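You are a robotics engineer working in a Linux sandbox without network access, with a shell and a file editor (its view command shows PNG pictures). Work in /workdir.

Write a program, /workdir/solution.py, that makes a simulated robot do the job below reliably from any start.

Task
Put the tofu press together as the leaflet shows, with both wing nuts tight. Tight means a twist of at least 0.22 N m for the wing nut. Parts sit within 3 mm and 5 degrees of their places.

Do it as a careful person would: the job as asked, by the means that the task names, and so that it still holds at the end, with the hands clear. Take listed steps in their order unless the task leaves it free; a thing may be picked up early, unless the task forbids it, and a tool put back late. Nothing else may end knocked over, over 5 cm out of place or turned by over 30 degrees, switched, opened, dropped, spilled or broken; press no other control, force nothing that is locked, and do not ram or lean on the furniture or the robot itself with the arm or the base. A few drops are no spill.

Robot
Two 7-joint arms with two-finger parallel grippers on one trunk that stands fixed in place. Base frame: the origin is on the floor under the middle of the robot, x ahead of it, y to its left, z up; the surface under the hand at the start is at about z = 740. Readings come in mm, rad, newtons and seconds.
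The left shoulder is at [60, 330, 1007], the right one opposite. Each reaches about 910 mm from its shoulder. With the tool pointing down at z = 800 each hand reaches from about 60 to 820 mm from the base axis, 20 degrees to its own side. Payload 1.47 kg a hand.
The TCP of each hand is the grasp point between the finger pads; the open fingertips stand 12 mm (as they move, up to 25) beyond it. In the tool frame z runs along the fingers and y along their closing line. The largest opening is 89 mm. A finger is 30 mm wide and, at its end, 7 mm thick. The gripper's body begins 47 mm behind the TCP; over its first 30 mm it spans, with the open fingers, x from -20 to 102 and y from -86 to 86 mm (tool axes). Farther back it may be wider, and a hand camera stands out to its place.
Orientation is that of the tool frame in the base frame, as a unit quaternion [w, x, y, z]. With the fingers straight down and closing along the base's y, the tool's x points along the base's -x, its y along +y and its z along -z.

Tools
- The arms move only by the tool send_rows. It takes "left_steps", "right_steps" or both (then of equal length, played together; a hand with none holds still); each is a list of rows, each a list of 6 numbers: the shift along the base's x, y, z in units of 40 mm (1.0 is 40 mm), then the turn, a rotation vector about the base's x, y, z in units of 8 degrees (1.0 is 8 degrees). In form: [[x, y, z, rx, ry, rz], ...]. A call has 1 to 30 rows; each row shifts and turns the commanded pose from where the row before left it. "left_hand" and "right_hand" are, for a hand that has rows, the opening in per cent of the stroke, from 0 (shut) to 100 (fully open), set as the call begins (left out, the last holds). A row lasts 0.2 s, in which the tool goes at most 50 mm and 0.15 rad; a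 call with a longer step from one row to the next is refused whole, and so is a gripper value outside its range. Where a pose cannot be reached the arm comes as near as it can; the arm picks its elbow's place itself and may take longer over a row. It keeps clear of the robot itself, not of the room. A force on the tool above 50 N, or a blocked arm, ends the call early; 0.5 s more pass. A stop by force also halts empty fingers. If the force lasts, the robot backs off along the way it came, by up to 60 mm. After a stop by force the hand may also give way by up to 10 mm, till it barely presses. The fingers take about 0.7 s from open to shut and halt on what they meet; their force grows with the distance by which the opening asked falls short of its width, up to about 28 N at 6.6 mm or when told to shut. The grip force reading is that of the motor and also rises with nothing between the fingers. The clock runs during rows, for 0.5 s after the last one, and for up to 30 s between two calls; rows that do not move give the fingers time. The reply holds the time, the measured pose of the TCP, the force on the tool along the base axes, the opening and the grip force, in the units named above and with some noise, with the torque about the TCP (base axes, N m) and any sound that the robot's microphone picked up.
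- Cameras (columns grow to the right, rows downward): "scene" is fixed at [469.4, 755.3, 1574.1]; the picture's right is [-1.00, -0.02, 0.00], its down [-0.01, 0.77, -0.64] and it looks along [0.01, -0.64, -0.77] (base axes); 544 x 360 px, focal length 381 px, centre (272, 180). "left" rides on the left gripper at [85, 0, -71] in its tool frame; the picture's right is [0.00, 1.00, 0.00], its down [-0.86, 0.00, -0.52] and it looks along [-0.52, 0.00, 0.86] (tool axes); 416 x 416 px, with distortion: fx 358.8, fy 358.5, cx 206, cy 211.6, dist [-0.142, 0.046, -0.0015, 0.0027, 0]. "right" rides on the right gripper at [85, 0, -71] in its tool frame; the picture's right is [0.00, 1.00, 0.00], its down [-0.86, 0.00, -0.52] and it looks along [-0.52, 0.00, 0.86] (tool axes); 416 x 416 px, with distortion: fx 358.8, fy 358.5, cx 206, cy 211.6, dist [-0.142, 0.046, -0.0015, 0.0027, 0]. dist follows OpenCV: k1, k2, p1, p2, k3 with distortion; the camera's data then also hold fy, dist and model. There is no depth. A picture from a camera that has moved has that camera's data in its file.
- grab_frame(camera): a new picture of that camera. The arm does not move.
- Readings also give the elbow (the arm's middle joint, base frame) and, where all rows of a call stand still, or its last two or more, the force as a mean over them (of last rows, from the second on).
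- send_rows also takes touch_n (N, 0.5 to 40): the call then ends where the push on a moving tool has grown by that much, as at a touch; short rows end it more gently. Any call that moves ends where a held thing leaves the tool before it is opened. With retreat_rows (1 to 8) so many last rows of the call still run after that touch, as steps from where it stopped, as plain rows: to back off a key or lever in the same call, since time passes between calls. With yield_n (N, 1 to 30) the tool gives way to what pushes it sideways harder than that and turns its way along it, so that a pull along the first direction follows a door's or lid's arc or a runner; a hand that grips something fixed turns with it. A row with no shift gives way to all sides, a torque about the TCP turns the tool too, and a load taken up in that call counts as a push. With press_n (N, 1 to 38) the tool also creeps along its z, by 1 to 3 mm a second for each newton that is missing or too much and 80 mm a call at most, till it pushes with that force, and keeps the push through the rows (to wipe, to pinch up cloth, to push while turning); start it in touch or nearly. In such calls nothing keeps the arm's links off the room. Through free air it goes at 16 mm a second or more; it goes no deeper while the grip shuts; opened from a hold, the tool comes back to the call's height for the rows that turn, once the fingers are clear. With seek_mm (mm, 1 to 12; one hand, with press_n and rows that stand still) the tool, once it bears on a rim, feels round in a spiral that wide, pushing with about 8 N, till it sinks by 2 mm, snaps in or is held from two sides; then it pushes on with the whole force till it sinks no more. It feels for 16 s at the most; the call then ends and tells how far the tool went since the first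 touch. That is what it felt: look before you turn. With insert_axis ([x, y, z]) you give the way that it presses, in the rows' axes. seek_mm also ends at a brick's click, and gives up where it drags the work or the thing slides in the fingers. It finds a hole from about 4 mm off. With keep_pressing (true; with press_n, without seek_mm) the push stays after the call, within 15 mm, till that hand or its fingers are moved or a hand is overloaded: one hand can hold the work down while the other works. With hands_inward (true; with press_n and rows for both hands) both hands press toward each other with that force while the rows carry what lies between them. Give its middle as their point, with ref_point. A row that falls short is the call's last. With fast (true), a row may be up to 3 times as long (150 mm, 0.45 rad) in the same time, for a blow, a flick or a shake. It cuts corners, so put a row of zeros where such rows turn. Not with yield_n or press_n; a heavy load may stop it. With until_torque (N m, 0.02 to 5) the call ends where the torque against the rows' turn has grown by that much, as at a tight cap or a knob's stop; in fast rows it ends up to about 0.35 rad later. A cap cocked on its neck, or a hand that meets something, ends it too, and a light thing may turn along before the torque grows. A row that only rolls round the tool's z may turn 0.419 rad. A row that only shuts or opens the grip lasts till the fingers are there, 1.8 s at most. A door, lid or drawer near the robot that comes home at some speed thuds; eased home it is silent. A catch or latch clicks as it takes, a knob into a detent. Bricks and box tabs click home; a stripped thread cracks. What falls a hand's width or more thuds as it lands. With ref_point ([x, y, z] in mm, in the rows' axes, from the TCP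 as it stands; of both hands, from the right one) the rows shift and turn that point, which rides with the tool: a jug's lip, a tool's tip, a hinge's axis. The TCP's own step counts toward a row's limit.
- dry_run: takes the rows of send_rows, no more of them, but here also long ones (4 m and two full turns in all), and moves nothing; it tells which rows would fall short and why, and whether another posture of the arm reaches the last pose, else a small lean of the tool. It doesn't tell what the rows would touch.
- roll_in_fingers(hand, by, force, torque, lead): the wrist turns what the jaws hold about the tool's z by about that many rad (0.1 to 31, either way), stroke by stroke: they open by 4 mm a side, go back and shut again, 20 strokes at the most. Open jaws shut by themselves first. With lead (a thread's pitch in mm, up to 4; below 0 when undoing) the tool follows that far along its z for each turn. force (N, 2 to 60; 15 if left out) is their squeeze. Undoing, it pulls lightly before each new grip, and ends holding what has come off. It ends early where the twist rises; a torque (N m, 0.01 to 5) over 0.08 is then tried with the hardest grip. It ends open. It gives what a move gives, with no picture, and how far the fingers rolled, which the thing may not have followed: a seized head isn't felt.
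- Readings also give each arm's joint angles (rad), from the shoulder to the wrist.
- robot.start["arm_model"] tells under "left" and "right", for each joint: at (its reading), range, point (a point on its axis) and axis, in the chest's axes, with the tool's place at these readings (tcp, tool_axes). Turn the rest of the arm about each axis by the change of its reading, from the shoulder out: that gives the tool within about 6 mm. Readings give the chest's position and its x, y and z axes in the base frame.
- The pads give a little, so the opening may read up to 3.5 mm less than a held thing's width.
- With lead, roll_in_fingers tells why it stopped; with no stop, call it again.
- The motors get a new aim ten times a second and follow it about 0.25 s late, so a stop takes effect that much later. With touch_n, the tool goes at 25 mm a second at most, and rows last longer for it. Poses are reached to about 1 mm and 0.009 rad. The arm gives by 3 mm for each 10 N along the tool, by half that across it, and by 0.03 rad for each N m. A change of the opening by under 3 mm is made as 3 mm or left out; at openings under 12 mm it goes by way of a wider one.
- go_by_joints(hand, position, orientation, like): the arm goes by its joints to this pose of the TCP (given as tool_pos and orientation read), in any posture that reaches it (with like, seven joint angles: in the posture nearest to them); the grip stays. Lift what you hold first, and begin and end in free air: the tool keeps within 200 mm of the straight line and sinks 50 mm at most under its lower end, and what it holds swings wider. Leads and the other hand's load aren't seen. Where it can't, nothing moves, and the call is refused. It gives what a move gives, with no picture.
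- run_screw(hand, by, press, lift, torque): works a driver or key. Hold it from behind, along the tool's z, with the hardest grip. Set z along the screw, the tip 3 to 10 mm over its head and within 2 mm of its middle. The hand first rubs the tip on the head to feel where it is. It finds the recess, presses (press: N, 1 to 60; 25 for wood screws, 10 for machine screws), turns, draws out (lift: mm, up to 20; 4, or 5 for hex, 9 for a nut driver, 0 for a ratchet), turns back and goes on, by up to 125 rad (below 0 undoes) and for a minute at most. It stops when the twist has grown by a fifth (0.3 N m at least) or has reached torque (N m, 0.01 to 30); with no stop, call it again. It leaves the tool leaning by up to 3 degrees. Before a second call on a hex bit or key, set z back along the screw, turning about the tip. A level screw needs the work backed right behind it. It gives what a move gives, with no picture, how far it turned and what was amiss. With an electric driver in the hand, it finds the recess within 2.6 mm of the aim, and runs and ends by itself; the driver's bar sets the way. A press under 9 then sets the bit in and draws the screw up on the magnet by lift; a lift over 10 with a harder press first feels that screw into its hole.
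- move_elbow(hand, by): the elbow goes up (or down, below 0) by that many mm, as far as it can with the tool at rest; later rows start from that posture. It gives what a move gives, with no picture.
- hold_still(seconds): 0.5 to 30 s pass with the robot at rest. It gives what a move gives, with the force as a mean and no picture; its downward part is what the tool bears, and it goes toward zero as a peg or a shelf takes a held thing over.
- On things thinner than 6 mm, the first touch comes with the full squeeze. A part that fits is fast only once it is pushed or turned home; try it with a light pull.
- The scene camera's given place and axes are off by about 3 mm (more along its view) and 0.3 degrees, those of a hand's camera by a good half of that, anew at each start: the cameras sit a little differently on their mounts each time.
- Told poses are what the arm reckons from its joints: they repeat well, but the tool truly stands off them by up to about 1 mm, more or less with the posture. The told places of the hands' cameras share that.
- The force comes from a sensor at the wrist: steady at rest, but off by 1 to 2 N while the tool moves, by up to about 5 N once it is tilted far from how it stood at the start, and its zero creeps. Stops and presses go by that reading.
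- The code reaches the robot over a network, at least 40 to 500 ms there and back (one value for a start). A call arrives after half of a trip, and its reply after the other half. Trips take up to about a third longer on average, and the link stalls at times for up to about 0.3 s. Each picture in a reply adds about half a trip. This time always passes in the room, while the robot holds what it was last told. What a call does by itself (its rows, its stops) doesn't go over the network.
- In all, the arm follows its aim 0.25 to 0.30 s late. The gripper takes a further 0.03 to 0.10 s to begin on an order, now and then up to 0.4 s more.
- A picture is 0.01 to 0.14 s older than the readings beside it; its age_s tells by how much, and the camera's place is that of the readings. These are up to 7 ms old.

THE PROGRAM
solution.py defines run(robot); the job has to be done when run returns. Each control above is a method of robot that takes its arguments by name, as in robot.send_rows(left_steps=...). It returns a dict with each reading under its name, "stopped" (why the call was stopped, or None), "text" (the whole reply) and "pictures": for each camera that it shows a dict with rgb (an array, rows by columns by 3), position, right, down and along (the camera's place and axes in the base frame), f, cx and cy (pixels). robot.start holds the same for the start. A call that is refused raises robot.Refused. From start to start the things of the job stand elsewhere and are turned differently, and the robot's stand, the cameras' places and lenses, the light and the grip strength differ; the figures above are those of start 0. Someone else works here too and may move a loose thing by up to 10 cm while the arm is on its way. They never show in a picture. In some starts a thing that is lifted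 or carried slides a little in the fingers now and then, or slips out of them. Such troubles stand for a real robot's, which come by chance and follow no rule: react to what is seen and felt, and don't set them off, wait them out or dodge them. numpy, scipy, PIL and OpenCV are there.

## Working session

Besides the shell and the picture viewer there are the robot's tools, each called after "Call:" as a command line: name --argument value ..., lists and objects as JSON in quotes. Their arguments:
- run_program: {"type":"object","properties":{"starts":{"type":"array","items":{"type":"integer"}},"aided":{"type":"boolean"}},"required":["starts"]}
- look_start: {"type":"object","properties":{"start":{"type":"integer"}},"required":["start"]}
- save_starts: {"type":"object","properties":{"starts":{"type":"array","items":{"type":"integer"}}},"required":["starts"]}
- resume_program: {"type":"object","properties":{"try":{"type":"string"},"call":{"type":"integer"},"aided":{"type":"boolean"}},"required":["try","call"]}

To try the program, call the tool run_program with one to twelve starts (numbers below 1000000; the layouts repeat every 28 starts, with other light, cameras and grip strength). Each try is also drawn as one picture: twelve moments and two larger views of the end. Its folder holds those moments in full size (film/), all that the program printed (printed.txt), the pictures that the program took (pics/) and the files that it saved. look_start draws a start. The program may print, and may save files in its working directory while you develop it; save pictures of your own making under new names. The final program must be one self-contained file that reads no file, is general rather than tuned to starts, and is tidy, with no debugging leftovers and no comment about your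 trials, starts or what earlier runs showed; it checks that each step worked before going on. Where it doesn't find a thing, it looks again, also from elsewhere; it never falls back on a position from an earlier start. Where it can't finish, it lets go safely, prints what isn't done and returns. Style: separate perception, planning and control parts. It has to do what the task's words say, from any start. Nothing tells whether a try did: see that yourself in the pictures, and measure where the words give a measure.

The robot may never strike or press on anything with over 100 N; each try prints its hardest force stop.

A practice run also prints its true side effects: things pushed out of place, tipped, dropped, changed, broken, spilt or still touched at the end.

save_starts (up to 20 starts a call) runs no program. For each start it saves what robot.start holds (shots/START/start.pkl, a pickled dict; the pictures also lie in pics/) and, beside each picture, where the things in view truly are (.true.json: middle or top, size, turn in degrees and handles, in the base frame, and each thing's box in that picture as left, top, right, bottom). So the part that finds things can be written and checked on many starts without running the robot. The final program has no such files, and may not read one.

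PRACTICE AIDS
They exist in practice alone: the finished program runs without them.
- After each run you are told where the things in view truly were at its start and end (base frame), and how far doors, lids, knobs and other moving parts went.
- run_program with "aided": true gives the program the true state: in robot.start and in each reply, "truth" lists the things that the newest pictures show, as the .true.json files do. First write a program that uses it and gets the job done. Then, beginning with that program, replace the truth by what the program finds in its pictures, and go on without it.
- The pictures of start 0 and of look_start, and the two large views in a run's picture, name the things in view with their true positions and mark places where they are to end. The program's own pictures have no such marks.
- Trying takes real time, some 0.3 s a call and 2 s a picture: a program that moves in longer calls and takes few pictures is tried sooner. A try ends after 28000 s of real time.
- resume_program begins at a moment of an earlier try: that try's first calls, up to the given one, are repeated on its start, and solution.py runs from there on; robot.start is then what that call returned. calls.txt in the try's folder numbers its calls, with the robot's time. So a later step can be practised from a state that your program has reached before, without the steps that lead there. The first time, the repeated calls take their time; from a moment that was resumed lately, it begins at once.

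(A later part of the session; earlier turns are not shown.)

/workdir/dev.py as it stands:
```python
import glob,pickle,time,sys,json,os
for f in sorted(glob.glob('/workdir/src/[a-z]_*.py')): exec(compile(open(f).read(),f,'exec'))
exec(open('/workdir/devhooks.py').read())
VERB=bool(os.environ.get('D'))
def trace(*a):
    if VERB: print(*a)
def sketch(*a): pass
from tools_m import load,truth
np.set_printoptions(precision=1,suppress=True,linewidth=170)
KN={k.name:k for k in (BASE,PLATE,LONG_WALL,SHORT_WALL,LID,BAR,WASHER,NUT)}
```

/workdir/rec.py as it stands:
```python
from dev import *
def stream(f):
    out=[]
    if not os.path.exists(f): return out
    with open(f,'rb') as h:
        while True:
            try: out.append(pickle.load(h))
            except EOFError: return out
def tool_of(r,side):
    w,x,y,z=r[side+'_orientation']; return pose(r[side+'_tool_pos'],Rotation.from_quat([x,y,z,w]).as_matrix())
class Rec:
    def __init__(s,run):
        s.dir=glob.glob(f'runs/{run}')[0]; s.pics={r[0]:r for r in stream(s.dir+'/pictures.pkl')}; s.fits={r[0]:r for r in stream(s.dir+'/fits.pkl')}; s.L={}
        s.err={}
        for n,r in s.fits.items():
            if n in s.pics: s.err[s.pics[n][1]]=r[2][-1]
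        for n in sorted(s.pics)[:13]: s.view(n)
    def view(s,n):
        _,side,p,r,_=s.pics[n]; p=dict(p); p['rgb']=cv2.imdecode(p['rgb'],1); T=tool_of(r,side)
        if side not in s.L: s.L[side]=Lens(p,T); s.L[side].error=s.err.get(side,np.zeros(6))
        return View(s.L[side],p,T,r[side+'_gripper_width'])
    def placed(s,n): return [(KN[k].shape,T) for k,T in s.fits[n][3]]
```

```bash
cd /workdir && cat src/p_control.py src/q_observe.py
```

```text
# ======================================================================================
# Control: the two arms.
# ======================================================================================
ROW_UNITS = np.r_[[40.0] * 3, [np.radians(8)] * 3]
STILL = np.zeros(6)
SAG = 12.0   # room left under a large part that is carried, in mm


class Link:
    """The robot and its latest readings."""

    def __init__(self, robot):
        self.robot, self.readings = robot, dict(robot.start)

    def call(self, control, **arguments):
        try:
            reply = getattr(self.robot, control)(**arguments)
        except self.robot.Refused as refusal:
            raise Trouble(f"{control} was refused: {refusal}")
        record(self, control, arguments, reply)  #DEV
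        if "left_tool_pos" in reply:
            self.readings = reply
        return reply


class Arm:
    """One arm with its gripper and camera."""

    def __init__(self, link, side):
        self.link, self.side = link, side
        self.kinematics = Kinematics(link.robot.start, side)
        self.lens = Lens(link.robot.start["pictures"][side], self.tool)
        outward = np.sign(self.kinematics.shoulder[1])
        self.home = pose([440, 490 * outward, 1015], yawed(180 + 30 * outward))
        self.other = self.held = self.in_hand = self.held_width = self.may_turn = None

    def read(self, name):
        return self.link.readings[f"{self.side}_{name}"]

    @property
    def tool(self):
        w, x, y, z = self.read("orientation")
        return pose(self.read("tool_pos"), Rotation.from_quat([x, y, z, w]).as_matrix())

    @property
    def joints(self):
        return np.array(self.read("joint angles"), float)

    @property
    def width(self):
        return float(self.read("gripper_width"))

    @property
    def winding(self):
        return np.degrees(self.kinematics.sense * self.joints[6])

    @property
    def parked(self):
        return gap(self.tool, self.home)[0] < 20

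    def shape(self):
        """The hand and what it holds, in the tool frame."""
        shape = hand_shape(self.width)
        return shape.add(self.held.kind.shape, self.in_hand) if self.held else shape

    def send(self, steps, width=None, **options):
        """Play steps (mm and rad) as rows; gives the reason why they were stopped, if they were."""
        rows = [(step / ROW_UNITS).tolist() for step in steps]
        if width is not None:
            options[f"{self.side}_hand"] = float(np.clip(100 * width / STROKE, 0, 100))
        for first in range(0, len(rows), 30):
            stopped = self.link.call("send_rows", **{f"{self.side}_steps": rows[first:first + 30]}, **options)["stopped"]
            if stopped:
                return stopped
        return None

    def steps_through(self, waypoints):
        steps, at, q = [], self.tool, self.joints
        for waypoint in waypoints:
            poses = [at] + self.kinematics.path(q, at, waypoint)
            steps += [offset(a, b) for a, b in zip(poses, poses[1:])] + [STILL]
            at, q = waypoint, self.kinematics.solve([waypoint])[0][0] if len(waypoints) > 1 else q
        return steps

    def move(self, *waypoints, width=None):
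        """Go through free air along straight lines, coming down the last bit by feel, and check the arrival."""
        goal, steps = waypoints[-1], self.steps_through(waypoints)
        to_go = np.cumsum([np.linalg.norm(step[:3]) for step in steps[::-1]])[::-1]
        free = np.sum(to_go[1:] > 25) if steps[-2][2] < -1 and goal[2, 3] < 930 else len(steps)
        stopped = self.send(steps[:free], width) or self.send(steps[free:], width, touch_n=10)
        distance, spin = gap(self.tool, goal)
        self.check_hold()
        if stopped or distance > 8 or spin > 4:
            failure = Bump if stopped else Trouble
            raise failure(f"the {self.side} hand came to rest {distance:.0f} mm and {spin:.0f} degrees from its aim")

    def creep(self, step, force, stride=5.0):
        """Make a small step slowly, or stop where the push has grown by this force; tells whether it has."""
        rows = int(max(np.linalg.norm(step[:3]) / stride, np.linalg.norm(step[3:]) / 0.04)) + 1
        return bool(self.send([step / rows] * rows + [STILL], touch_n=force))

    def settle(self, goal, within=0.8, points=np.zeros((1, 3)), tries=4):
        """Creep up on a near pose until these points of the tool frame are in place; tells whether the way was free."""
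        for attempt in range(tries):
            miss = (apply(goal, points) - apply(self.tool, points)) * [1, 1, 0.4]
            if np.linalg.norm(miss, axis=1).max() < within and gap(self.tool, goal)[1] < 0.7:
                break
            if self.creep(offset(self.tool, goal) * (0.6 if attempt else 1), 6):
                return False
        return True

    def roll(self, degrees, per_row, **options):
        """Turn about the vertical, clockwise from above; gives how far it went and whether it was stopped."""
        rows, before = int(abs(degrees) / per_row) + 1, self.winding
        stopped = self.send([np.r_[0, 0, 0, -np.radians(degrees / rows) * Z]] * rows + [STILL], **options)
        return (self.winding - before if stopped else degrees), bool(stopped)

    def natural(self):
        """The posture with the elbow up for the tool's pose, and whether the arm has strayed far from it."""
        q = self.kinematics.solve([self.tool])[0][0]
        elbows = self.kinematics.forward(np.array([q, self.joints]))[1][:, 3]
        return q, abs(self.joints[2]) > 1.4 or np.linalg.norm(elbows[0] - elbows[1]) > 120

    def raise_elbow(self):
        with contextlib.suppress(Trouble):
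            self.link.call("move_elbow", hand=self.side, by=200)

    def straighten(self):
        """Bring the arm back to its natural posture if it can, the tool staying where it is."""
        self.raise_elbow()
        with contextlib.suppress(Trouble):
            self.link.call("go_by_joints", hand=self.side, position=self.read("tool_pos"),
                           orientation=self.read("orientation"), like=self.natural()[0].tolist())

    def wrench(self):
        return np.array(self.read("ft_force")), np.array(self.read("ft_torque"))

    def twist(self):
        return self.read("ft_torque")[2]

    def feel(self, shift, force, stride=3.0):
        return self.creep(np.r_[shift, 0, 0, 0], force, stride)

    def probe(self, shift, force, step=0.7):
        """Go by tiny steps until the push against them, read at rest, has grown by this force; tells whether it has."""
        way = unit(shift)
        self.send([STILL] * 2)
        zero = way @ self.read("ft_force")
        for _ in range(round(np.linalg.norm(shift) / step)):
            self.send([np.r_[step * way, 0, 0, 0], STILL, STILL])
            if zero - way @ self.read("ft_force") > force:
                return True
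        return False

    def holds(self):
        """Whether the opening still is that of the grip that was taken; if the part may turn in it, any but shut."""
        return self.held is not None and (self.width > 2 if self.may_turn else abs(self.width - self.held_width) < 3.5)

    def check_hold(self):
        if self.held and not self.holds():
            raise Trouble(f"the {self.held.kind.name} has slipped out")

    def grip(self, width):
        self.send([STILL] * 3, width)

    def look(self):
        picture = self.link.call("grab_frame", camera=self.side)["pictures"][self.side]
        return View(self.lens, picture, self.tool, self.width, [(hand_shape(self.other.width), self.other.tool)])

    def look_both(self):
        """This arm's view and, if the other one stands by, that one's too."""
        return [self.look()] + ([] if self.other.parked else [self.other.look()])


class Mover:
    """Takes one arm at a time about the scene, the other one keeping out of its way."""

    def __init__(self, robot, scene):
        self.link, self.scene = Link(robot), scene
        self.arms = [Arm(self.link, side) for side in ("left", "right")]
        for arm, other in (self.arms, self.arms[::-1]):
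            arm.other, foot = other, pose(arm.kinematics.shoulder)
            scene.walls.append((Shape().box([-90, -90, -300], [80, 90, 0]), foot))

    def obstacles(self, arm, without=(), beside=False):
        """What the arm must keep clear of, with the other hand parked or, beside it, where it is."""
        other = arm.other
        hand = Shape().add(other.shape(), grow=15), other.tool if beside else other.home
        return self.scene.obstacles(without, [hand] + [other.kinematics.forearm(other.joints)] * beside)

    def obstacles_without(self, part):
        """For each arm, and under None for both, what is in the way of taking a part."""
        return {None: self.scene.obstacles([part]), **{arm: self.obstacles(arm, [part]) for arm in self.arms}}

    def park(self, arm):
        if not arm.parked:
            self.go(arm, arm.home, True)
        if abs(arm.joints[2]) > 0.9 or arm.natural()[1]:
            arm.straighten()

    def unwind(self, arm):
        """Bring an arm that has strayed back to its natural posture: by its elbow, else at home."""
        if arm.natural()[1]:
            trace('   strayed', arm.side, arm.joints, arm.natural()[0])  #DEV
            arm.raise_elbow()
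        if abs(arm.joints[2]) > 1.4 if arm.held else arm.natural()[1]:
            trace('   still strayed', arm.side, arm.joints)  #DEV
            self.park(arm)

    def travel(self, arm, goal, beside=False, width=None):
        if not beside:
            self.park(arm.other)
        if gap(arm.tool, goal)[0] > 60:
            self.unwind(arm)
        for tool in low_way(self.scene, arm, goal, self.obstacles(arm, beside=True)) if arm.held else []:
            trace('   low way', tool[:3, 3])  #DEV
            self.go(arm, tool, beside)
        self.go(arm, goal, beside, width)

    def go(self, arm, goal, beside, width=None):
        shape = arm.shape() if width is None else arm.shape().add(finger_shape(width))
        if arm.held and not arm.held.kind.small:
            shape.add(arm.held.kind.shape, pose(SAG * Z) @ arm.in_hand)
        try:
            arm.move(*route(arm, goal, self.obstacles(arm, beside=beside), shape), width=width)
        except Bump:
            self.scene.bumps.append((finger_shape(arm.width), raised(arm.tool, -10)))
            raise

    def draw_in(self, arm):
        """Bring a part that was lifted near the border well over the mat, as far as the way is free."""
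        mat, obstacles = self.scene.mat, self.obstacles(arm, beside=True)
        at, inner = apply(inv(mat), (arm.tool @ arm.in_hand)[:3, 3])[:2], np.subtract(MAT_HALF, 90)
        inward = mat[:3, :2] @ (np.clip(at, -inner, inner) - at)
        for tool in free_stretch(arm, arm.tool, inward, obstacles, 5, 15):
            arm.move(tool)

    def reach_any(self, options, beside=False):
        """Take an open hand to the cheapest of some (cost, arm, pose) that it gets to; gives its arm, if any."""
        for _, arm, tool in sorted(options, key=lambda option: option[0]):
            try:
                self.travel(arm, tool, beside, STROKE)
                return arm
            except Trouble as trouble:
                print(f"Trying another viewpoint: {trouble}.")
        return None

    def view(self, target, distance, arms=None, earlier=(), probes=None):
        """Take a picture of the target, from another side than the earlier views."""
        eyes = [view.eye for view in earlier]
        arm = self.reach_any([(cost + 4 * arm.parked, arm, tool) for arm in arms or self.arms
                              for cost, tool in viewpoints(arm, target, distance, self.obstacles(arm), eyes, probes)[:3]])
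        if arm:
            return arm.look()
        if distance > 420:
            raise Trouble("no viewpoint can be reached")
        nearer = target + 25 * unit((np.array([400, 0, 0]) - target) * [1, 1, 0])
        return self.view(nearer, distance + 35, arms, earlier, probes)

    def stand_by(self, arm, way):
        """Post an arm to watch what the other one holds, out of the way of these poses of that one's tool."""
        options = side_viewpoints(arm, arm.other, way, self.scene)[:5]
        if not self.reach_any([(cost, arm, tool) for cost, tool in options], True):
            self.park(arm)


class Observer:
    """Takes the cameras where they are needed to keep the scene up to date."""

    SEARCH_ORDER = [BAR, PLATE, LONG_WALL, LID, SHORT_WALL, WASHER, NUT]

    def __init__(self, mover):
        self.mover, self.scene, self.press_in_doubt = mover, mover.scene, False

    def views_of(self, target, distance, count, arms=None, probes=None):
        views = []
        for _ in range(count):
            views.append(self.mover.view(target, distance, arms, views, probes))
        return views

    def find_base(self, views):
        """Search for the base, bare or with parts on it, in more and more views."""
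        scene, area = self.scene, ((250, -400), (850, 450))
        for spot in ((520, 50), (520, -150), (520, 250), (660, 50), (420, 50)):
            views.append(self.mover.view(np.r_[spot, scene.table_z + 20], 450, earlier=views[2:]))
            search = Search(BASE, views, scene.things([BASE, *scene.seated()]), scene.ground(with_press=False),
                            covered_by={part.kind.shape.colour for part in scene.seated()} - {"dark"})
            if scene.seated():
                guesses = search.guesses(search.spots(*area), 8)
                if read_press(scene, views, starts=[BASE.nearest(search.climb(T), scene.base) for T in guesses]):
                    return
                continue
            fits = search.run(*area)
            trace('base', *[(f.pose[:3, 3], f.quality, f.purity, f.count) for f in fits[:1]])  #DEV
            if fits and fits[0].quality > 0.3:
                found = fits[0].pose if scene.base is None else BASE.nearest(fits[0].pose, scene.base)
                return scene.move_base(level_pose(found, found[2, 3]))
        raise Trouble("the base is nowhere to be seen")

    def survey(self):
        """Find the base, the mat, the leaflet and the parts, and calibrate both cameras on the way."""
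        scene, mover = self.scene, self.mover
        if RESUMED: return True  #DEV
        self.find_base([View(arm.lens, mover.link.robot.start["pictures"][arm.side], arm.tool, arm.width)
                        for arm in mover.arms])
        frame = scene.table_frame()
        scene.unexplored = [(Shape().box([-260, -600, 0], [260, 600, 96]).box([220, -600, 0], [600, 600, 256]), frame)]
        zones, middle, own = [], [], []
        for arm in mover.arms[::-1]:
            end = apply(frame, 300 * np.sign(arm.home[1, 3]) * Y)
            middle += self.views_of(frame[:3, 3], 335, 3, [arm])
            scene.base = calibrate(scene, middle[-3:]).pose
            zones.append((self.views_of(end, 400, 3, [arm]), end, 260))
            own.append(middle[-3:] + zones[-1][0])
        scene.table_z, views = scene.base[2, 3] - BASE_TOP, own[0] + own[1]
        read_mat(scene, views)
        read_leaflet(scene, views)
        read_parts(scene, zones + [(middle, frame[:3, 3], 260)], self.SEARCH_ORDER)
        bases = [calibrate(scene, some).pose for some in own]
        trace('bases', bases[0][:3, 3], bases[1][:3, 3], [a.lens.error * RD for a in mover.arms])  #DEV
        scene.base = nudged(bases[0], offset(*bases) / 2)
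        scene.table_z = scene.base[2, 3] - BASE_TOP
        scene.mat[2, 3] = scene.table_z + MAT_THICKNESS
        for part in scene.parts:
            fit = refit(scene, part, showing(views, part) or views)
            part.pose, part.inspected = fit.pose, fit.quality > 0.65 and not part.kind.small
        self.account_for_large_parts()
        read_racks(scene)
        scene.unexplored = []
        return True

    def review(self, near, wanted, distance=330, guess=None):
        """Look round a place: forget the loose parts that are gone, find new ones, and try harder for a wanted kind."""
        scene = self.scene
        near = np.r_[near[:2], scene.table_z + MAT_THICKNESS]
        views = self.views_of(near, distance, 3)
        for part in [p for p in scene.parts if not (p.seat or p.held) and len(showing(views, p)) > 1]:
            fit = refit(scene, part, showing(views, part))
            trace('   review', part.kind.name, part.pose[:3, 3].round(), 'q %.2f p %.2f n %d' % (fit.quality, fit.purity, fit.count))  #DEV
            if believable(part.kind, fit) and fit.count > 120:
                part.pose = fit.pose
            elif fit.count > 80 and fit.quality < 0.4 and not believable(part.kind, fit):
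                scene.parts.remove(part)
        before, zones = scene.missing(wanted), [(views, near, 0.6 * distance)]
        if guess:
            fit = refit(scene, guess, views)
            trace('   guess', guess.kind.name, fit.pose[:3, 3].round(), 'q %.2f p %.2f n %d' % (fit.quality, fit.purity, fit.count))  #DEV
            if believable(wanted, fit) and fit.quality > 0.65 and scene.has_room(wanted, fit.pose):
                scene.parts.append(Part(wanted, fit.pose))
        read_parts(scene, zones, self.SEARCH_ORDER)
        if scene.missing(wanted) == before or not wanted.small:
            read_parts(scene, zones, [wanted], askew=True)
        sketch('review', views, [(p.kind.shape, p.pose) for p in scene.parts if not p.held])  #DEV
        return scene.missing(wanted) < before

    def hunt(self, kind):
        """Look all over the table for a loose part of this kind; tells whether one turns up."""
        frame = self.scene.table_frame()
        return any(self.review(apply(frame, [x, y, 0]), kind, distance)
                   for distance in (380, 290) for x in (-110, 110) for y in (0, -200, 200, -400, 400))

    def account_for_large_parts(self):
        """Hunt for the large parts whose places are not known, lest a hand run into them."""
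        for kind in self.SEARCH_ORDER:
            for _ in range(0 if kind.small else self.scene.missing(kind)):
                if not (self.scene.missing(kind) and self.hunt(kind)):
                    break

    def account_for_bumps(self):
        """See what the hands have run into, and whether it has moved."""
        bumps, self.scene.bumps = self.scene.bumps, []
        if bumps and not self.scene.unexplored:
            self.press_in_doubt = True
            self.review(bumps[-1][1][:3, 3], BAR)
            self.account_for_large_parts()

    def relocate(self, part, *spots):
        """Find a part anew that was let go or lost: round these spots or where it last was, a large one anywhere."""
        known = list(self.scene.parts)
        self.scene.parts.remove(part)
        for spot in (*spots, part.pose[:3, 3]):
            seen = self.review(spot, part.kind, guess=part)
            if seen and (part.kind.small or not self.scene.missing(part.kind)):
                break
        self.account_for_large_parts()
        for found in set(self.scene.loose(part.kind)) - set(known):
            if gap(found.pose, part.pose)[0] < 10:
                found.failed = part.failed
            for seat in self.scene.free_seats(part.kind):
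                if sits_well(self.scene, part.kind, seat, found.pose):
                    self.scene.settle(found, seat, found.pose)

    def inspect(self, part):
        """Make out from close by how a part lies."""
        scene, kind, at = self.scene, part.kind, part.pose[:3, 3]
        distance, reach = (190, 15) if kind.small else (240 + 0.7 * kind.radius, 0.9 * kind.radius)
        views = self.views_of(at, distance, 3, probes=apply(part.pose, kind.corners[::5 if kind.small else 1]))
        found = Search(kind, views, scene.things([part]), scene.ground()).run(at[:2] - reach, at[:2] + reach, 8)
        starts = [fit.pose for fit in found if kind.small or scene.has_room(kind, fit.pose, [part])]
        fits = [refit(scene, part, views, start) for start in [part.pose] + starts[:3]]
        best = max(fits, key=lambda fit: fit.quality + 0.03 * (fit is fits[0] and not kind.small))
        trace('   inspect', kind.name, best.pose[:3, 3], [(round(angle(f.pose[:3, 2], Z)), f.quality, f.purity) for f in fits])  #DEV
        sketch('inspect', views, [(kind.shape, best.pose)])  #DEV
        if not believable(kind, best):
            self.relocate(part)
            raise Trouble(f"the {kind.name} is not where it was")
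        part.pose, part.inspected = best.pose, True

    def confirm(self, part, arm):
        """See the part once more from where the hand sets out to take it."""
        view = arm.look()
        fit = refit(self.scene, part, [view], reaches=(10, 6, 4, 2.5, 1.5))
        distance, spin = gap(part.pose, fit.pose)
        trace('   confirm', offset(part.pose, fit.pose) * RD, 'q %.2f p %.2f n %d' % (fit.quality, fit.purity, fit.count))  #DEV
        sketch('confirm', [view], [(part.kind.shape, fit.pose)])  #DEV
        if fit.quality < (0.3 if fit.purity > 0.1 else 0.6):
            self.relocate(part)
            raise Trouble(f"the {part.kind.name} is not where it was")
        part.pose = pose(fit.pose[:3, 3], (part.pose if part.kind is WASHER else fit.pose)[:3, :3])
        if distance > 5 or spin > 8:
            part.inspected = False
            raise Trouble(f"the {part.kind.name} lies otherwise than it did")

    def check_grasp(self, arm, views):
        """Make out how a part sits in the fingers; gives how far it has slid, and where the base shows beside it."""
        kind, before = arm.held.kind, arm.tool @ arm.in_hand
        held, base = read_grasp(self.scene, views, kind, before)
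        sketch('align', views, [(kind.shape, held.pose), (BASE.shape, base.pose)] + [(p.kind.shape, base.pose @ p.on_base) for p in self.scene.seated()])  #DEV
        arm.check_hold()
        if held.quality < 0.22:
            raise Trouble(f"the {kind.name} is not held as it should be")
        arm.in_hand = inv(arm.tool) @ held.pose
        return np.linalg.norm(apply(held.pose - before, kind.corners), axis=1).max(), base.pose

    def confirm_held(self, giver, taker):
        """See a part that one hand holds out from where the other sets out to take it."""
        part, views = giver.held, taker.look_both()
        fit = Fit(part.kind.shape, giver.tool @ giver.in_hand, doubt(2.5, 1.5))
        adjust([fit], views, [], (10, 6, 4, 2.5, 1.5), anchored(views))
        trace('   held out', offset(fit.guess, fit.pose) * RD, 'q %.2f n %d' % (fit.quality, fit.count))  #DEV
        sketch('pass', views, [(part.kind.shape, fit.pose)])  #DEV
        if fit.quality < 0.3:
            raise Trouble(f"the {part.kind.name} is not held as it should be")
        part.pose = fit.pose

    def align(self, arm):
        """See where the press is and how a part sits in the fingers; gives how far the part has slid."""
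        views = arm.look_both()
        self.press_in_doubt = not read_press(self.scene, views, [(arm.held.kind.shape, arm.tool @ arm.in_hand)])
        if self.press_in_doubt:
            raise Trouble("the press is not where it was")
        slid, base = self.check_grasp(arm, views)
        self.scene.move_base(base)
        return slid

    def find_press(self):
        """See the press from two sides, and search for it if it has gone."""
        views = self.views_of(self.scene.base[:3, 3], 330, 2)
        if not read_press(self.scene, views):
            self.find_base(views)
            read_press(self.scene, self.views_of(self.scene.base[:3, 3], 330, 2))
        self.press_in_doubt = False

    def is_seated(self, part, seat, arm):
        """Whether a part shows on its seat, from where the arms are or from other sides; else it is found anew."""
        scene, views = self.scene, arm.look_both()
        for count in range(max(len(views), 2 - part.kind.small), len(views) + 3):
            while len(views) < count:
                views.append(self.mover.view(part.pose[:3, 3], 240, [arm], views))
            read_press(scene, views, apart=part)
            fit = read_seated(scene, part, views)
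            trace('   seated? q', fit.quality, fit.count, offset(seat.pose, inv(scene.base) @ part.kind.nearest(fit.pose, scene.base @ seat.pose)) * RD)  #DEV
            sketch('seated', views, [(part.kind.shape, fit.pose), (BASE.shape, scene.base)] + [(p.kind.shape, p.pose) for p in self.scene.seated() if p is not part])  #DEV
            if fit.quality > 0.3 and sits_well(scene, part.kind, seat, fit.pose):
                scene.settle(part, seat, fit.pose)
                return True
        part.seat, part.pose = None, fit.pose
        self.relocate(part)
        return False

    def misplaced(self):
        """The parts that a last look round the press shows off their seats."""
        scene = self.scene
        views = self.views_of(raised(scene.base, 60)[:3, 3], 300, 4)
        read_press(scene, views)
        fits = {part: read_seated(scene, part, views) for part in scene.seated()}
        for p, f in fits.items(): trace('   end', p.kind.name, f.quality, f.count, offset(p.seat.pose, inv(scene.base) @ p.kind.nearest(f.pose, scene.base @ p.seat.pose)) * RD)  #DEV
        return [part for part, fit in fits.items()
                if fit.count > 100 and (fit.quality < 0.15 or not sits_well(scene, part.kind, part.seat, fit.pose))]
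```

```bash
cd /workdir && cat src/r_job.py
```

```text
class Insertion:
    """Brings the part that an arm holds from above its seat into it, by sight and by feel."""

    def __init__(self, plan, mover, observer):
        self.arm, self.seat, self.rise = plan.arm, plan.seat, plan.rise
        self.mover, self.observer, self.scene = mover, observer, mover.scene
        self.on_base = inv(self.scene.base) @ plan.goal

    @property
    def place(self):
        return self.scene.base @ self.on_base

    def tool_at(self, height, aside=(0, 0)):
        return shifted(self.place, [*aside, height]) @ inv(self.arm.in_hand)

    def left(self):
        """How far the part still is above where it belongs."""
        self.arm.check_hold()
        return (self.arm.tool @ self.arm.in_hand - self.place)[2, 3]

    def ends(self):
        """Points near both ends of the part, in the tool frame."""
        return apply(self.arm.in_hand, 0.8 * np.outer((1, -1), X) * self.seat.kind.corners[:, 0].max())

    def line_up(self):
        """Bring the part close above its seat, with the other arm's camera watching from the side."""
        arm, low = self.arm, self.seat.entry + 8
        self.mover.travel(arm, self.tool_at(self.rise))
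        self.mover.stand_by(arm.other, [self.tool_at(low), self.tool_at(0), backed(self.tool_at(0), 45)])
        for look in range(4):
            slid = self.observer.align(arm)
            if self.scene.obstacles().clearance(hand_shape(arm.width), [self.tool_at(self.depth() + 5)])[0] < 0:
                raise Trouble(f"the {self.seat.kind.name} has slid too far in the fingers")
            if look and slid < 3:
                return
            if slid > 8:
                arm.settle(self.tool_at(self.rise), 2)
            arm.settle(self.tool_at(low), 1.5)

    def depth(self):
        """How low to aim: past the seat, but short of it with a washer, since a push would tip the bar."""
        if self.seat.kind is not WASHER:
            return -3
        fingers = apply(self.tool_at(0), finger_shape(self.arm.width).corners())
        return 1.5 + max(0, self.place[2, 3] - 4 - fingers[..., 2].min())

    def lower(self, spiral):
        """Go straight down, at a few spots close together and then feeling round; tells whether the part went in."""
        arm, seat = self.arm, self.seat
        for aside in ((0, 0), (0, 0), (0.8, 0), (-0.8, 0), (0, 0.8), (0, -0.8)):
            arm.settle(self.tool_at(seat.entry + 2, aside), 0.35, self.ends(), 5)
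            arm.feel((self.depth() - self.left()) * Z, 4, 2)
            trace('   left', self.left(), offset(arm.tool @ arm.in_hand, self.place) * RD)  #DEV
            if self.left() < max(seat.entry - 5, seat.inside):
                break
        if self.left() > seat.inside and spiral:
            arm.send([STILL] * 3, press_n=9, seek_mm=spiral, insert_axis=[0, 0, -1])
            trace('   sought', self.left(), offset(arm.tool @ arm.in_hand, self.place) * RD, arm.read('ft_force'))  #DEV
            arm.feel(1.5 * Z, 30)
            return self.left() < seat.inside + 1.5
        return self.left() < seat.inside

    def slide_in(self):
        """Stand a long wall just beside its groove and slide it over; if one end hangs on, draw it after the other."""
        arm, place = self.arm, self.place
        inward = place[:3, 1] * np.sign((self.scene.base[:3, 3] - place[:3, 3]) @ place[:3, 1])
        arm.settle(self.tool_at(self.seat.entry + 2, -1.2 * inward[:2]), 0.6, self.ends())
        force, torque = arm.wrench()

        def push(shift, press):
            arm.send([np.r_[shift, 0, 0, 0], STILL, STILL], press_n=press, insert_axis=[0, 0, -1])
            trace('      push', *[v @ np.array([place[:3, 0], inward, Z]).T for v in ((arm.tool @ arm.in_hand - place)[:3, 3], logm((arm.tool @ arm.in_hand @ inv(place))[:3, :3]) * 57.3, arm.wrench()[0] - force, 10 * (arm.wrench()[1] - torque))])  #DEV

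        arm.feel((GROOVE_DEPTH - self.left()) * Z, 3, 2)
        push(0 * Z, 6)
        for _ in range(12):
            if abs(self.left() - GROOVE_DEPTH - 1) > 2.4 or (arm.tool @ arm.in_hand - place)[:3, 3] @ inward > 2.5:
                break
            push(0.9 * inward, 6)
        low_end, before = np.cross(inward, Z) * np.sign((arm.wrench()[1] - torque) @ inward), GROOVE_DEPTH
        for _ in range(12):
            if not 1.2 < self.left() < GROOVE_DEPTH - 1:
                break
            load, sunk, before = (arm.wrench()[0] - force) * [1, 1, 0], before - self.left(), self.left()
            if sunk > 0.7 or load @ low_end < -5.5:
                push(0.4 * load, 10)
            else:
                push(0.4 * (load @ inward + 1) * inward + low_end, 6)
        return self.left() < self.seat.inside

    def start_thread(self):
        """Turn a nut that bears on its rod; tells whether the thread then holds it against a light pull."""
        arm = self.arm
        self.mover.park(arm.other)
        arm.roll(WINDING - arm.winding, 10, press_n=4, until_torque=0.25)
        trace('   turned', self.left(), arm.read('ft_force'), arm.twist())  #DEV
        arm.send([np.r_[1.2 * Z, 0, 0, 0], STILL])
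        holds = arm.feel(5 * Z, 3.5, 0.7)
        trace('   pulled', holds, self.left(), arm.read('ft_force'))  #DEV
        return holds and arm.holds()

    def attempt(self, spiral):
        """Tells whether the part has gone in."""
        self.line_up()
        if self.seat.kind is LONG_WALL:
            return self.slide_in()
        return self.lower(spiral) and (self.seat.kind is not NUT or self.start_thread())


class Handler:
    """Takes parts, passes them from hand to hand, puts them on their seats and sets them down."""

    def __init__(self, mover, observer):
        self.mover, self.observer, self.scene = mover, observer, mover.scene

    def grasp(self, part, plan):
        """Go the last bit to a part and close the fingers on it."""
        arm, grip, name = plan.arm, plan.grip, part.kind.name
        tool = part.pose @ grip.first
        touched = not arm.settle(backed(tool, 38)) or arm.creep(offset(backed(tool, 38), tool), 5, 4)
        trace('   at part', offset(arm.tool, tool) * RD, touched)  #DEV
        if touched and gap(arm.tool, tool)[0] > 3:
            raise Trouble(f"the fingers met something short of the {name}")
        if touched:
            arm.feel(-1.0 * tool[:3, 2], 30)
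        if grip.grounded:
            arm.grip(grip.width + 7)
            if arm.probe(-4.2 * Z, 0.8):
                arm.feel(0.5 * Z, 30)
        miss = apply(inv(arm.tool), tool[:3, 3]) * [1, 0, 1]
        arm.grip(0)
        trace('   gripped', arm.width, grip.width, arm.read('ft_force'))  #DEV
        if not (-4 < arm.width - grip.width < 3 if grip.firm else arm.width > 1.5):
            raise Trouble(f"the fingers closed to {arm.width:.0f} mm on the {name}")
        arm.held, arm.in_hand, arm.held_width, part.held = part, shifted(inv(grip.hold), miss), arm.width, True
        arm.may_turn = part.kind.small and not grip.seats

    def pick(self, part, plan):
        arm = plan.arm
        part.failed.append((arm, plan.grip.hold))
        self.mover.park(arm.other)
        self.mover.unwind(arm)
        self.mover.travel(arm, backed(part.pose @ plan.grip.first, STAND_OFF), width=plan.opening)
        self.observer.confirm(part, arm)
        part.inspected = False
        self.grasp(part, plan)
        below_mat = self.scene.mat[2, 3] - apply(part.pose, part.kind.corners)[:, 2].min()
        lifted = arm.tool[2, 3] + 20 + max(below_mat, 0)
        stuck = all(arm.feel((lifted - arm.tool[2, 3]) * Z, 7, 4) for _ in range(2))
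        arm.check_hold()
        if stuck:
            self.let_go(arm)
            raise Trouble(f"the {part.kind.name} does not come up")
        if part.kind.radius < 60:
            self.mover.draw_in(arm)
        inject(self, arm)  #DEV

    def pass_over(self, part, plan):
        """Hold a part out with one hand and take it with the other."""
        giver, taker = plan.giver.arm, plan.arm
        self.mover.travel(giver, plan.giver.goal @ inv(giver.in_hand))
        self.observer.check_grasp(giver, [giver.look()])
        giver.settle(plan.giver.goal @ inv(giver.in_hand), 2)
        part.failed.append((taker, plan.grip.hold))
        self.mover.travel(taker, backed(plan.giver.goal @ plan.grip.hold, STAND_OFF), True, plan.opening)
        self.observer.confirm_held(giver, taker)
        self.grasp(part, plan)
        self.let_go(giver)
        part.held = True
        taker.check_hold()

    def let_go(self, arm, spare=10):
        """Open the fingers a little and draw them off the part."""
        part, arm.held = arm.held, None
        part.pose, part.held = arm.tool @ arm.in_hand, False
        arm.grip(arm.held_width + spare)
        arm.feel(-45 * arm.tool[:3, 2], 12, 5)

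    def seat(self, plan):
        arm, part, insertion = plan.arm, plan.arm.held, Insertion(plan, self.mover, self.observer)
        for spiral in (0, 0, 2, 3.5):
            if insertion.attempt(spiral):
                break
            self.withdraw(arm)
        else:
            raise Trouble(f"the {part.kind.name} does not go in")
        self.let_go(arm)
        if part.kind is not NUT:
            part.pose = insertion.place
        if not self.observer.is_seated(part, plan.seat, arm):
            raise Trouble(f"the {part.kind.name} is not on its seat")

    def set_down(self, plan):
        arm, part, rise = plan.arm, plan.arm.held, plan.rise + 15 * plan.arm.may_turn
        self.mover.travel(arm, raised(plan.goal, rise) @ inv(arm.in_hand))
        if arm.feel(-(rise + (-1 if part.kind.small else 4)) * Z, 4):
            arm.feel(0.7 * Z, 30)
        self.let_go(arm, 10 if plan.grip.firm else max(10, 52 - arm.held_width))
        self.observer.relocate(part)

    def withdraw(self, arm):
        """Draw the hand out into the open: upward with a part, else back along the fingers."""
        for _ in range(5):
            if self.mover.obstacles(arm, beside=True).clearance(arm.shape(), [arm.tool])[0] > 12:
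                return
            arm.feel(18 * (Z if arm.held else -arm.tool[:3, 2]), 20, 5)

    def recover(self):
        """Free the hands after a step that went wrong, and find what they have lost."""
        lost = []
        for arm in self.mover.arms:
            arm.send([STILL] * 3)
            if arm.held and not arm.holds():
                lost.append((arm.held, arm.tool[:3, 3]))
                arm.held = None
            if not arm.held:
                if arm.read("finger_force") > 5 and arm.width > 1.5:
                    arm.grip(arm.width + 10)
                self.withdraw(arm)
        for arm in self.mover.arms:
            if arm.held:
                self.withdraw(arm)
                self.set_down(plan_putting_back(self.scene, arm, self.mover.obstacles(arm)))
        for part, spot in lost:
            if part.held:
                self.observer.relocate(part, spot)
        self.observer.account_for_bumps()
        if self.observer.press_in_doubt:
            self.observer.find_press()


class Screwer:
    """Turns a nut with the pads on its hub and along its wings, half a turn at a stroke."""

    TIGHT, OPENING = 0.33, 54   # N m, with room to spare over the 0.22 asked for; mm

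    def __init__(self, mover, observer):
        self.mover, self.observer, self.scene = mover, observer, mover.scene
        self.axes = {}

    def centred(self, nut, arm, tool):
        """A pose at a nut, put on the axis that this arm last turned it about unless the press has moved since."""
        away = (self.axes.get((nut, arm), tool[:3, 3]) - tool[:3, 3]) * [1, 1, 0]
        tool = shifted(tool, away) if np.linalg.norm(away) < 1.2 else tool
        self.axes[nut, arm] = tool[:3, 3]
        return tool

    def approach(self, nut):
        arm, tool = plan_turning(nut.pose, self.mover.arms, self.scene.obstacles([nut]))
        hold = inv(nut.pose) @ tool
        self.mover.travel(arm, backed(tool, 25), width=self.OPENING)
        if not self.observer.is_seated(nut, nut.seat, arm):
            raise Trouble("the wing nut is not on its rod")
        tool = self.centred(nut, arm, nut.pose @ hold)
        self.mover.travel(arm, backed(tool, 25), width=self.OPENING)
        if not arm.settle(tool, 0.4, tries=6):
            raise Trouble("the fingers met something at the wing nut")
        return arm

    def snug(self, arm, zero):
        """Go on in small steps; gives how far they went and whether the nut is tight."""
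        for steps in range(1, 16):
            arm.roll(2, 3)
            trace('      twist', arm.twist() - zero)  #DEV
            if arm.twist() - zero > self.TIGHT:
                return 2 * steps, True
        return 2 * steps, False

    def turn(self, nut, degrees, per_row):
        """Turn a nut down by so much, or until it is tight; gives how far it went and whether it is."""
        arm, done, tight = self.approach(nut), 0, False
        while done < degrees - 1 and not tight:
            if arm.winding > WINDING - 63:
                arm.roll(-180, 20)
            zero = arm.twist()
            arm.grip(0)
            if not 12 < arm.width < 22:
                raise Trouble("the fingers missed the hub of the wing nut")
            went, stopped = arm.roll(min(180, degrees - done, WINDING - arm.winding), per_row, until_torque=0.16)
            more, tight = self.snug(arm, zero) if stopped else (0, False)
            trace('   stroke', went, stopped, more, tight, arm.read('ft_force'), arm.twist(), arm.width)  #DEV
            done, sunk = done + went + more, THREAD_PITCH * (went + more) / 360
            nut.on_base = raised(nut.on_base, -sunk) @ pose(R=turn(Z, -went - more))
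            arm.send([np.r_[-sunk * Z, 0, 0, 0], STILL, STILL], self.OPENING)
        self.scene.move_base(self.scene.base)
        arm.feel(25 * Z, 12, 5)
        return done, tight


# ======================================================================================
# The job.
# ======================================================================================
class Job:
    ATTEMPTS = 24

    def __init__(self, robot):
        self.scene = Scene()
        self.mover = Mover(robot, self.scene)
        self.observer = Observer(self.mover)
        self.handler = Handler(self.mover, self.observer)
        self.screwer = Screwer(self.mover, self.observer)
        self.tight = False

    def persist(self, step, *arguments):
        """Repeat a step until it tells that it is done, getting out of trouble in between."""
        troubled = False
        for _ in range(self.ATTEMPTS):
            try:
                if troubled:
                    self.handler.recover()
                troubled = False
                checkpoint(self)  #DEV
                if step(*arguments):
                    return
            except Impasse:
                raise
            except Exception as trouble:
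                print(f"Trying again: {trouble}.")
                trace('TROUBLE', trouble if isinstance(trouble, Trouble) else __import__('traceback').format_exc())  #DEV
                troubled = True
        raise Trouble("a step failed again and again")

    def bring(self, kind):
        """Bring a part of this kind to a seat, or at least nearer to it."""
        if not (self.scene.loose(kind) or self.observer.hunt(kind)):
            raise Impasse(f"no {kind.name} is to be seen")
        for part in self.scene.loose(kind):
            if not part.inspected:
                self.observer.inspect(part)
        plan, part = plan_next(self.scene, kind, self.mover.arms, self.mover.obstacles_without)
        trace(kind.name, 'SEAT' if plan.seat else 'DOWN', plan.arm.side, 'cost', plan.cost, part.pose[:3, 3], 'tilt', angle(part.pose[:3, 2], Z), 'lean', angle((part.pose @ plan.grip.first)[:3, 2], -Z), angle((plan.goal @ plan.grip.hold)[:3, 2], -Z), 'w', plan.grip.width, 'skew', plan.grip.skew, 'firm', plan.grip.firm, 'to', plan.goal[:3, 3], angle(plan.goal[:3, 2], Z))  #DEV
        self.handler.pick(part, plan.giver or plan)
        if plan.giver:
            trace('   PASS at', plan.giver.goal[:3, 3], 'giver cost', plan.giver.cost, 'leans', angle((plan.giver.goal @ plan.giver.grip.hold)[:3, 2], -Z), angle((plan.giver.goal @ plan.grip.hold)[:3, 2], -Z))  #DEV
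            self.handler.pass_over(part, plan)
        if plan.seat:
            self.handler.seat(plan)
        else:
            self.handler.set_down(plan)
        return bool(plan.seat)

    def run_down(self, nut):
        """Spin a nut down to just above its washer; further alone, it would tip the bar."""
        above = nut.on_base[2, 3] - nut.seat.pose[2, 3] - 1.2
        if above > 0.3:
            self.screwer.turn(nut, 360 * above / THREAD_PITCH, 20)
        nut.run_down = True
        return True

    def tighten(self):
        """Tighten the nuts by turns, until one is found still tight after the other was made so."""
        other_tight = False
        for nut in self.scene.seated(NUT)[::-1] * 12:
            turned, tight = self.screwer.turn(nut, 180, 5)
            self.tight, other_tight = tight and other_tight and turned < 40, tight
            if self.tight:
                break
        return self.tight

    def advance(self):
        """Take the next step that the state of the press calls for; tells whether it got done."""
        for nut in self.scene.seated(NUT):
            if not nut.run_down:
                return self.run_down(nut)
        for seat in SEATS:
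            if seat in self.scene.free_seats(seat.kind):
                return self.bring(seat.kind)
        return self.tighten()

    def do(self):
        self.persist(self.observer.survey)
        for _ in range(2 * len(SEATS)):
            if not self.tight:
                self.persist(self.advance)
        for part in self.observer.misplaced():
            print(f"Not done: a {part.kind.name} seems to be off its place.")

    def leave(self):
        """Let go of everything and take the hands out of the way."""
        for step in [self.handler.recover] + [functools.partial(self.mover.park, arm) for arm in self.mover.arms]:
            for _ in range(3):
                try:
                    step()
                    break
                except Exception as trouble:
                    print(f"While leaving: {trouble}.")

    def undone(self):
        empty = [seat.kind.name for seat in SEATS if seat in self.scene.free_seats(seat.kind)]
        return [f"a {name} is not in place" for name in empty] + ["the wing nuts are not tight"] * (not self.tight)


def run(robot):
    job = Job(robot)
    restore(job)  #DEV
    try:
        job.do()
    except Trouble as trouble:
        print(f"Giving up: {trouble}.")
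    job.leave()
    print("Not done: " + "; ".join(job.undone()) + "." if job.undone() else "The press is together and tight.")
```

```bash
cd /workdir && cp -r src tmp/src_ctx10_before && cat sub.py && cat devhooks.py | head -120 && grep -n "spread" src/*.py devhooks.py t_*.py rec.py | grep -v "spreads" | head -20
```

```text
def sub(f,*pairs):
    s=open(f).read()
    for a,b in zip(pairs[::2],pairs[1::2]):
        assert a in s,(f,a); s=s.replace(a,b)
    open(f,'w').write(s)
def cut(f,start,end,new):
    s=open(f).read(); i=s.index(start); j=s.index(end,i+1) if end else len(s)
    open(f,'w').write(s[:i]+new+s[j:])


import pickle, time, os
np.set_printoptions(precision=2, suppress=True, linewidth=200)
RD = np.r_[1, 1, 1, [180 / np.pi] * 3]
_S = dict(n=0, t=0.0, k=0, last=None)
RESUMED = None
LIMIT = 4500
def _fmt(x):
    if isinstance(x, (float, np.floating)): return ('%.2f' if abs(x) < 1 else '%.1f') % x
    if isinstance(x, np.ndarray): return '[' + ' '.join('%.1f' % v for v in x.ravel()) + ']'
    if isinstance(x, (list, tuple)): return '(' + ' '.join(map(_fmt, x)) + ')'
    return str(x)
def trace(*a):
    with open('trace.txt', 'a') as f:
        print('%d' % _S['n'], *map(_fmt, a), file=f)
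_KINDS = {k.name: k for k in (BASE, PLATE, LONG_WALL, SHORT_WALL, LID, BAR, WASHER, NUT)}
def checkpoint(job):
    sc = job.scene
    if sc.mat is None: return
    box = lambda L: [(s.frames, s.halves, T) for s, T in L]
    st = dict(n=_S['n'], start=_S['start'], table_z=sc.table_z, base=sc.base, mat=sc.mat, racks=box(sc.racks), walls=box(sc.walls),
              parts=[(p.kind.name, p.pose, SEATS.index(p.seat) if p.seat else None, p.on_base, p.inspected) for p in sc.parts],
              lens=[(a.lens.error, a.lens.mat_colour) for a in job.mover.arms])
    with open('states.pkl', 'ab') as f: pickle.dump(st, f)
def load_state(job, st):
    def shapes(L):
        out = []
        for fr, h, T in L:
            s = Shape(); s.frames, s.halves = fr, h; out.append((s, T))
        return out
    sc = job.scene; sc.table_z, sc.base, sc.mat, sc.racks, sc.walls, sc.unexplored = st['table_z'], st['base'], st['mat'], shapes(st['racks']), shapes(st['walls']), []
    for k, T, i, ob, ins in st['parts']:
        p = Part(_KINDS[k], T); p.seat, p.on_base, p.inspected = None if i is None else SEATS[i], ob, ins; sc.parts.append(p)
    for a, (e, c) in zip(job.mover.arms, st['lens']): a.lens.error, a.lens.mat_colour = e, c
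def inject(handler, arm): pass
def restore(job):
    s = dict(job.mover.link.robot.start); s.pop('truth', None)
    s['pictures'] = {k: dict(s['pictures'][k], rgb=np.zeros((416, 416, 0), np.uint8)) for k in ('left', 'right')}
    _S['start'] = s
    if RESUMED:
        load_state(job, RESUMED); job.mover.link.readings = dict(job.mover.link.robot.now); _S['n'] = RESUMED['n']
def record(link, control, arguments, reply):
    _S['n'] += 1; _S['t'] = reply.get('time', _S['t'])
    if _S['t'] > LIMIT: raise KeyboardInterrupt('dev time limit')
    if reply.get('stopped') and 'as much as was asked' not in reply['stopped']:
        trace('   STOP', reply['stopped'][:200])
    for line in reply.get('text', '').split('\n'):
        if 'sound' in line or 'heard' in line or 'microphone' in line:
            trace('   SOUND', line[:200])
    if control != 'grab_frame':
        with open('log.pkl', 'ab') as f:
            pickle.dump((_S['n'], control, arguments, {k: v for k, v in reply.items() if k not in ('pictures',)}), f)
    else:
        side = arguments['camera']; p = dict(reply['pictures'][side]); p['rgb'] = cv2.imencode('.png', p['rgb'])[1]
        with open('pictures.pkl', 'ab') as f:
            pickle.dump((_S['n'], side, p, {k: v for k, v in link.readings.items() if k not in ('pictures', 'text', 'arm_model', 'truth')}, reply.get('truth')), f)
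def sketch(tag, views, placed):
    ims = []
    for v in views:
        im = cv2.resize(v.image[..., ::-1].astype(np.uint8), None, fx=2, fy=2, interpolation=cv2.INTER_CUBIC)
        for i, (sh, T) in enumerate(placed):
            m = EdgeMatch(sh, T, v, Solids(placed[:i] + placed[i + 1:]), 1.5)
            for u, s in zip(v.project(apply(T, m.local)), m.support):
                cv2.circle(im, tuple(((u + .5) * 2 - .5).round().astype(int)), 1, ((0, 255, 0) if i else (255, 255, 0)) if s > .5 else (0, 0, 255), -1)
        ims.append(im)
    cv2.imwrite('k%04d_%s.jpg' % (_S['n'], tag), np.hstack(ims), [1, 80])
    with open('fits.pkl', 'ab') as f:
        names = {id(k.shape): k.name for k in (BASE, PLATE, LONG_WALL, SHORT_WALL, LID, BAR, WASHER, NUT)}
        pickle.dump((_S['n'], tag, [v.lens.error for v in views], [(names[id(s)], T) for s, T in placed]), f)
_call = Link.call
_T = dict(last=time.time(), own=0.0, cpu=time.process_time())
def _timed(self, control, **arguments):
    t0 = time.time(); own, cpu = t0 - _T['last'], time.process_time() - _T['cpu']; sim0 = _S['t']
    try: return _call(self, control, **arguments)
    finally:
        _T['last'], _T['cpu'] = time.time(), time.process_time()
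        with open('times.txt', 'a') as f: print(_S['n'], control, '%.2f %.2f %.2f %.2f' % (own, cpu, _T['last'] - t0, _S['t'] - sim0), file=f)
Link.call = _timed
src/b_shapes.py:124:        middle, spread = -origin * scale, (self.halves[..., None] + grow) * np.abs(scale)
src/b_shapes.py:125:        enter, leave = (middle - spread).max(1), (middle + spread).min(1)
src/d_vision.py:83:            odds = {name: sum((1 + sum(((t - m) / s) ** 2 for t, m, s in zip(tones, middle, spread)) / 6) ** -4.5
src/d_vision.py:84:                              / float(np.prod(spread) * len(swatches)) for middle, spread in swatches)
src/d_vision.py:197:        self.count, self.quality, self.spread = 0, 0.0, None
src/d_vision.py:252:    matches, spread = match(1.5), np.linalg.inv(H)
src/d_vision.py:257:        fit.spread = spread[6 * i:6 * i + 6, 6 * i:6 * i + 6]
```

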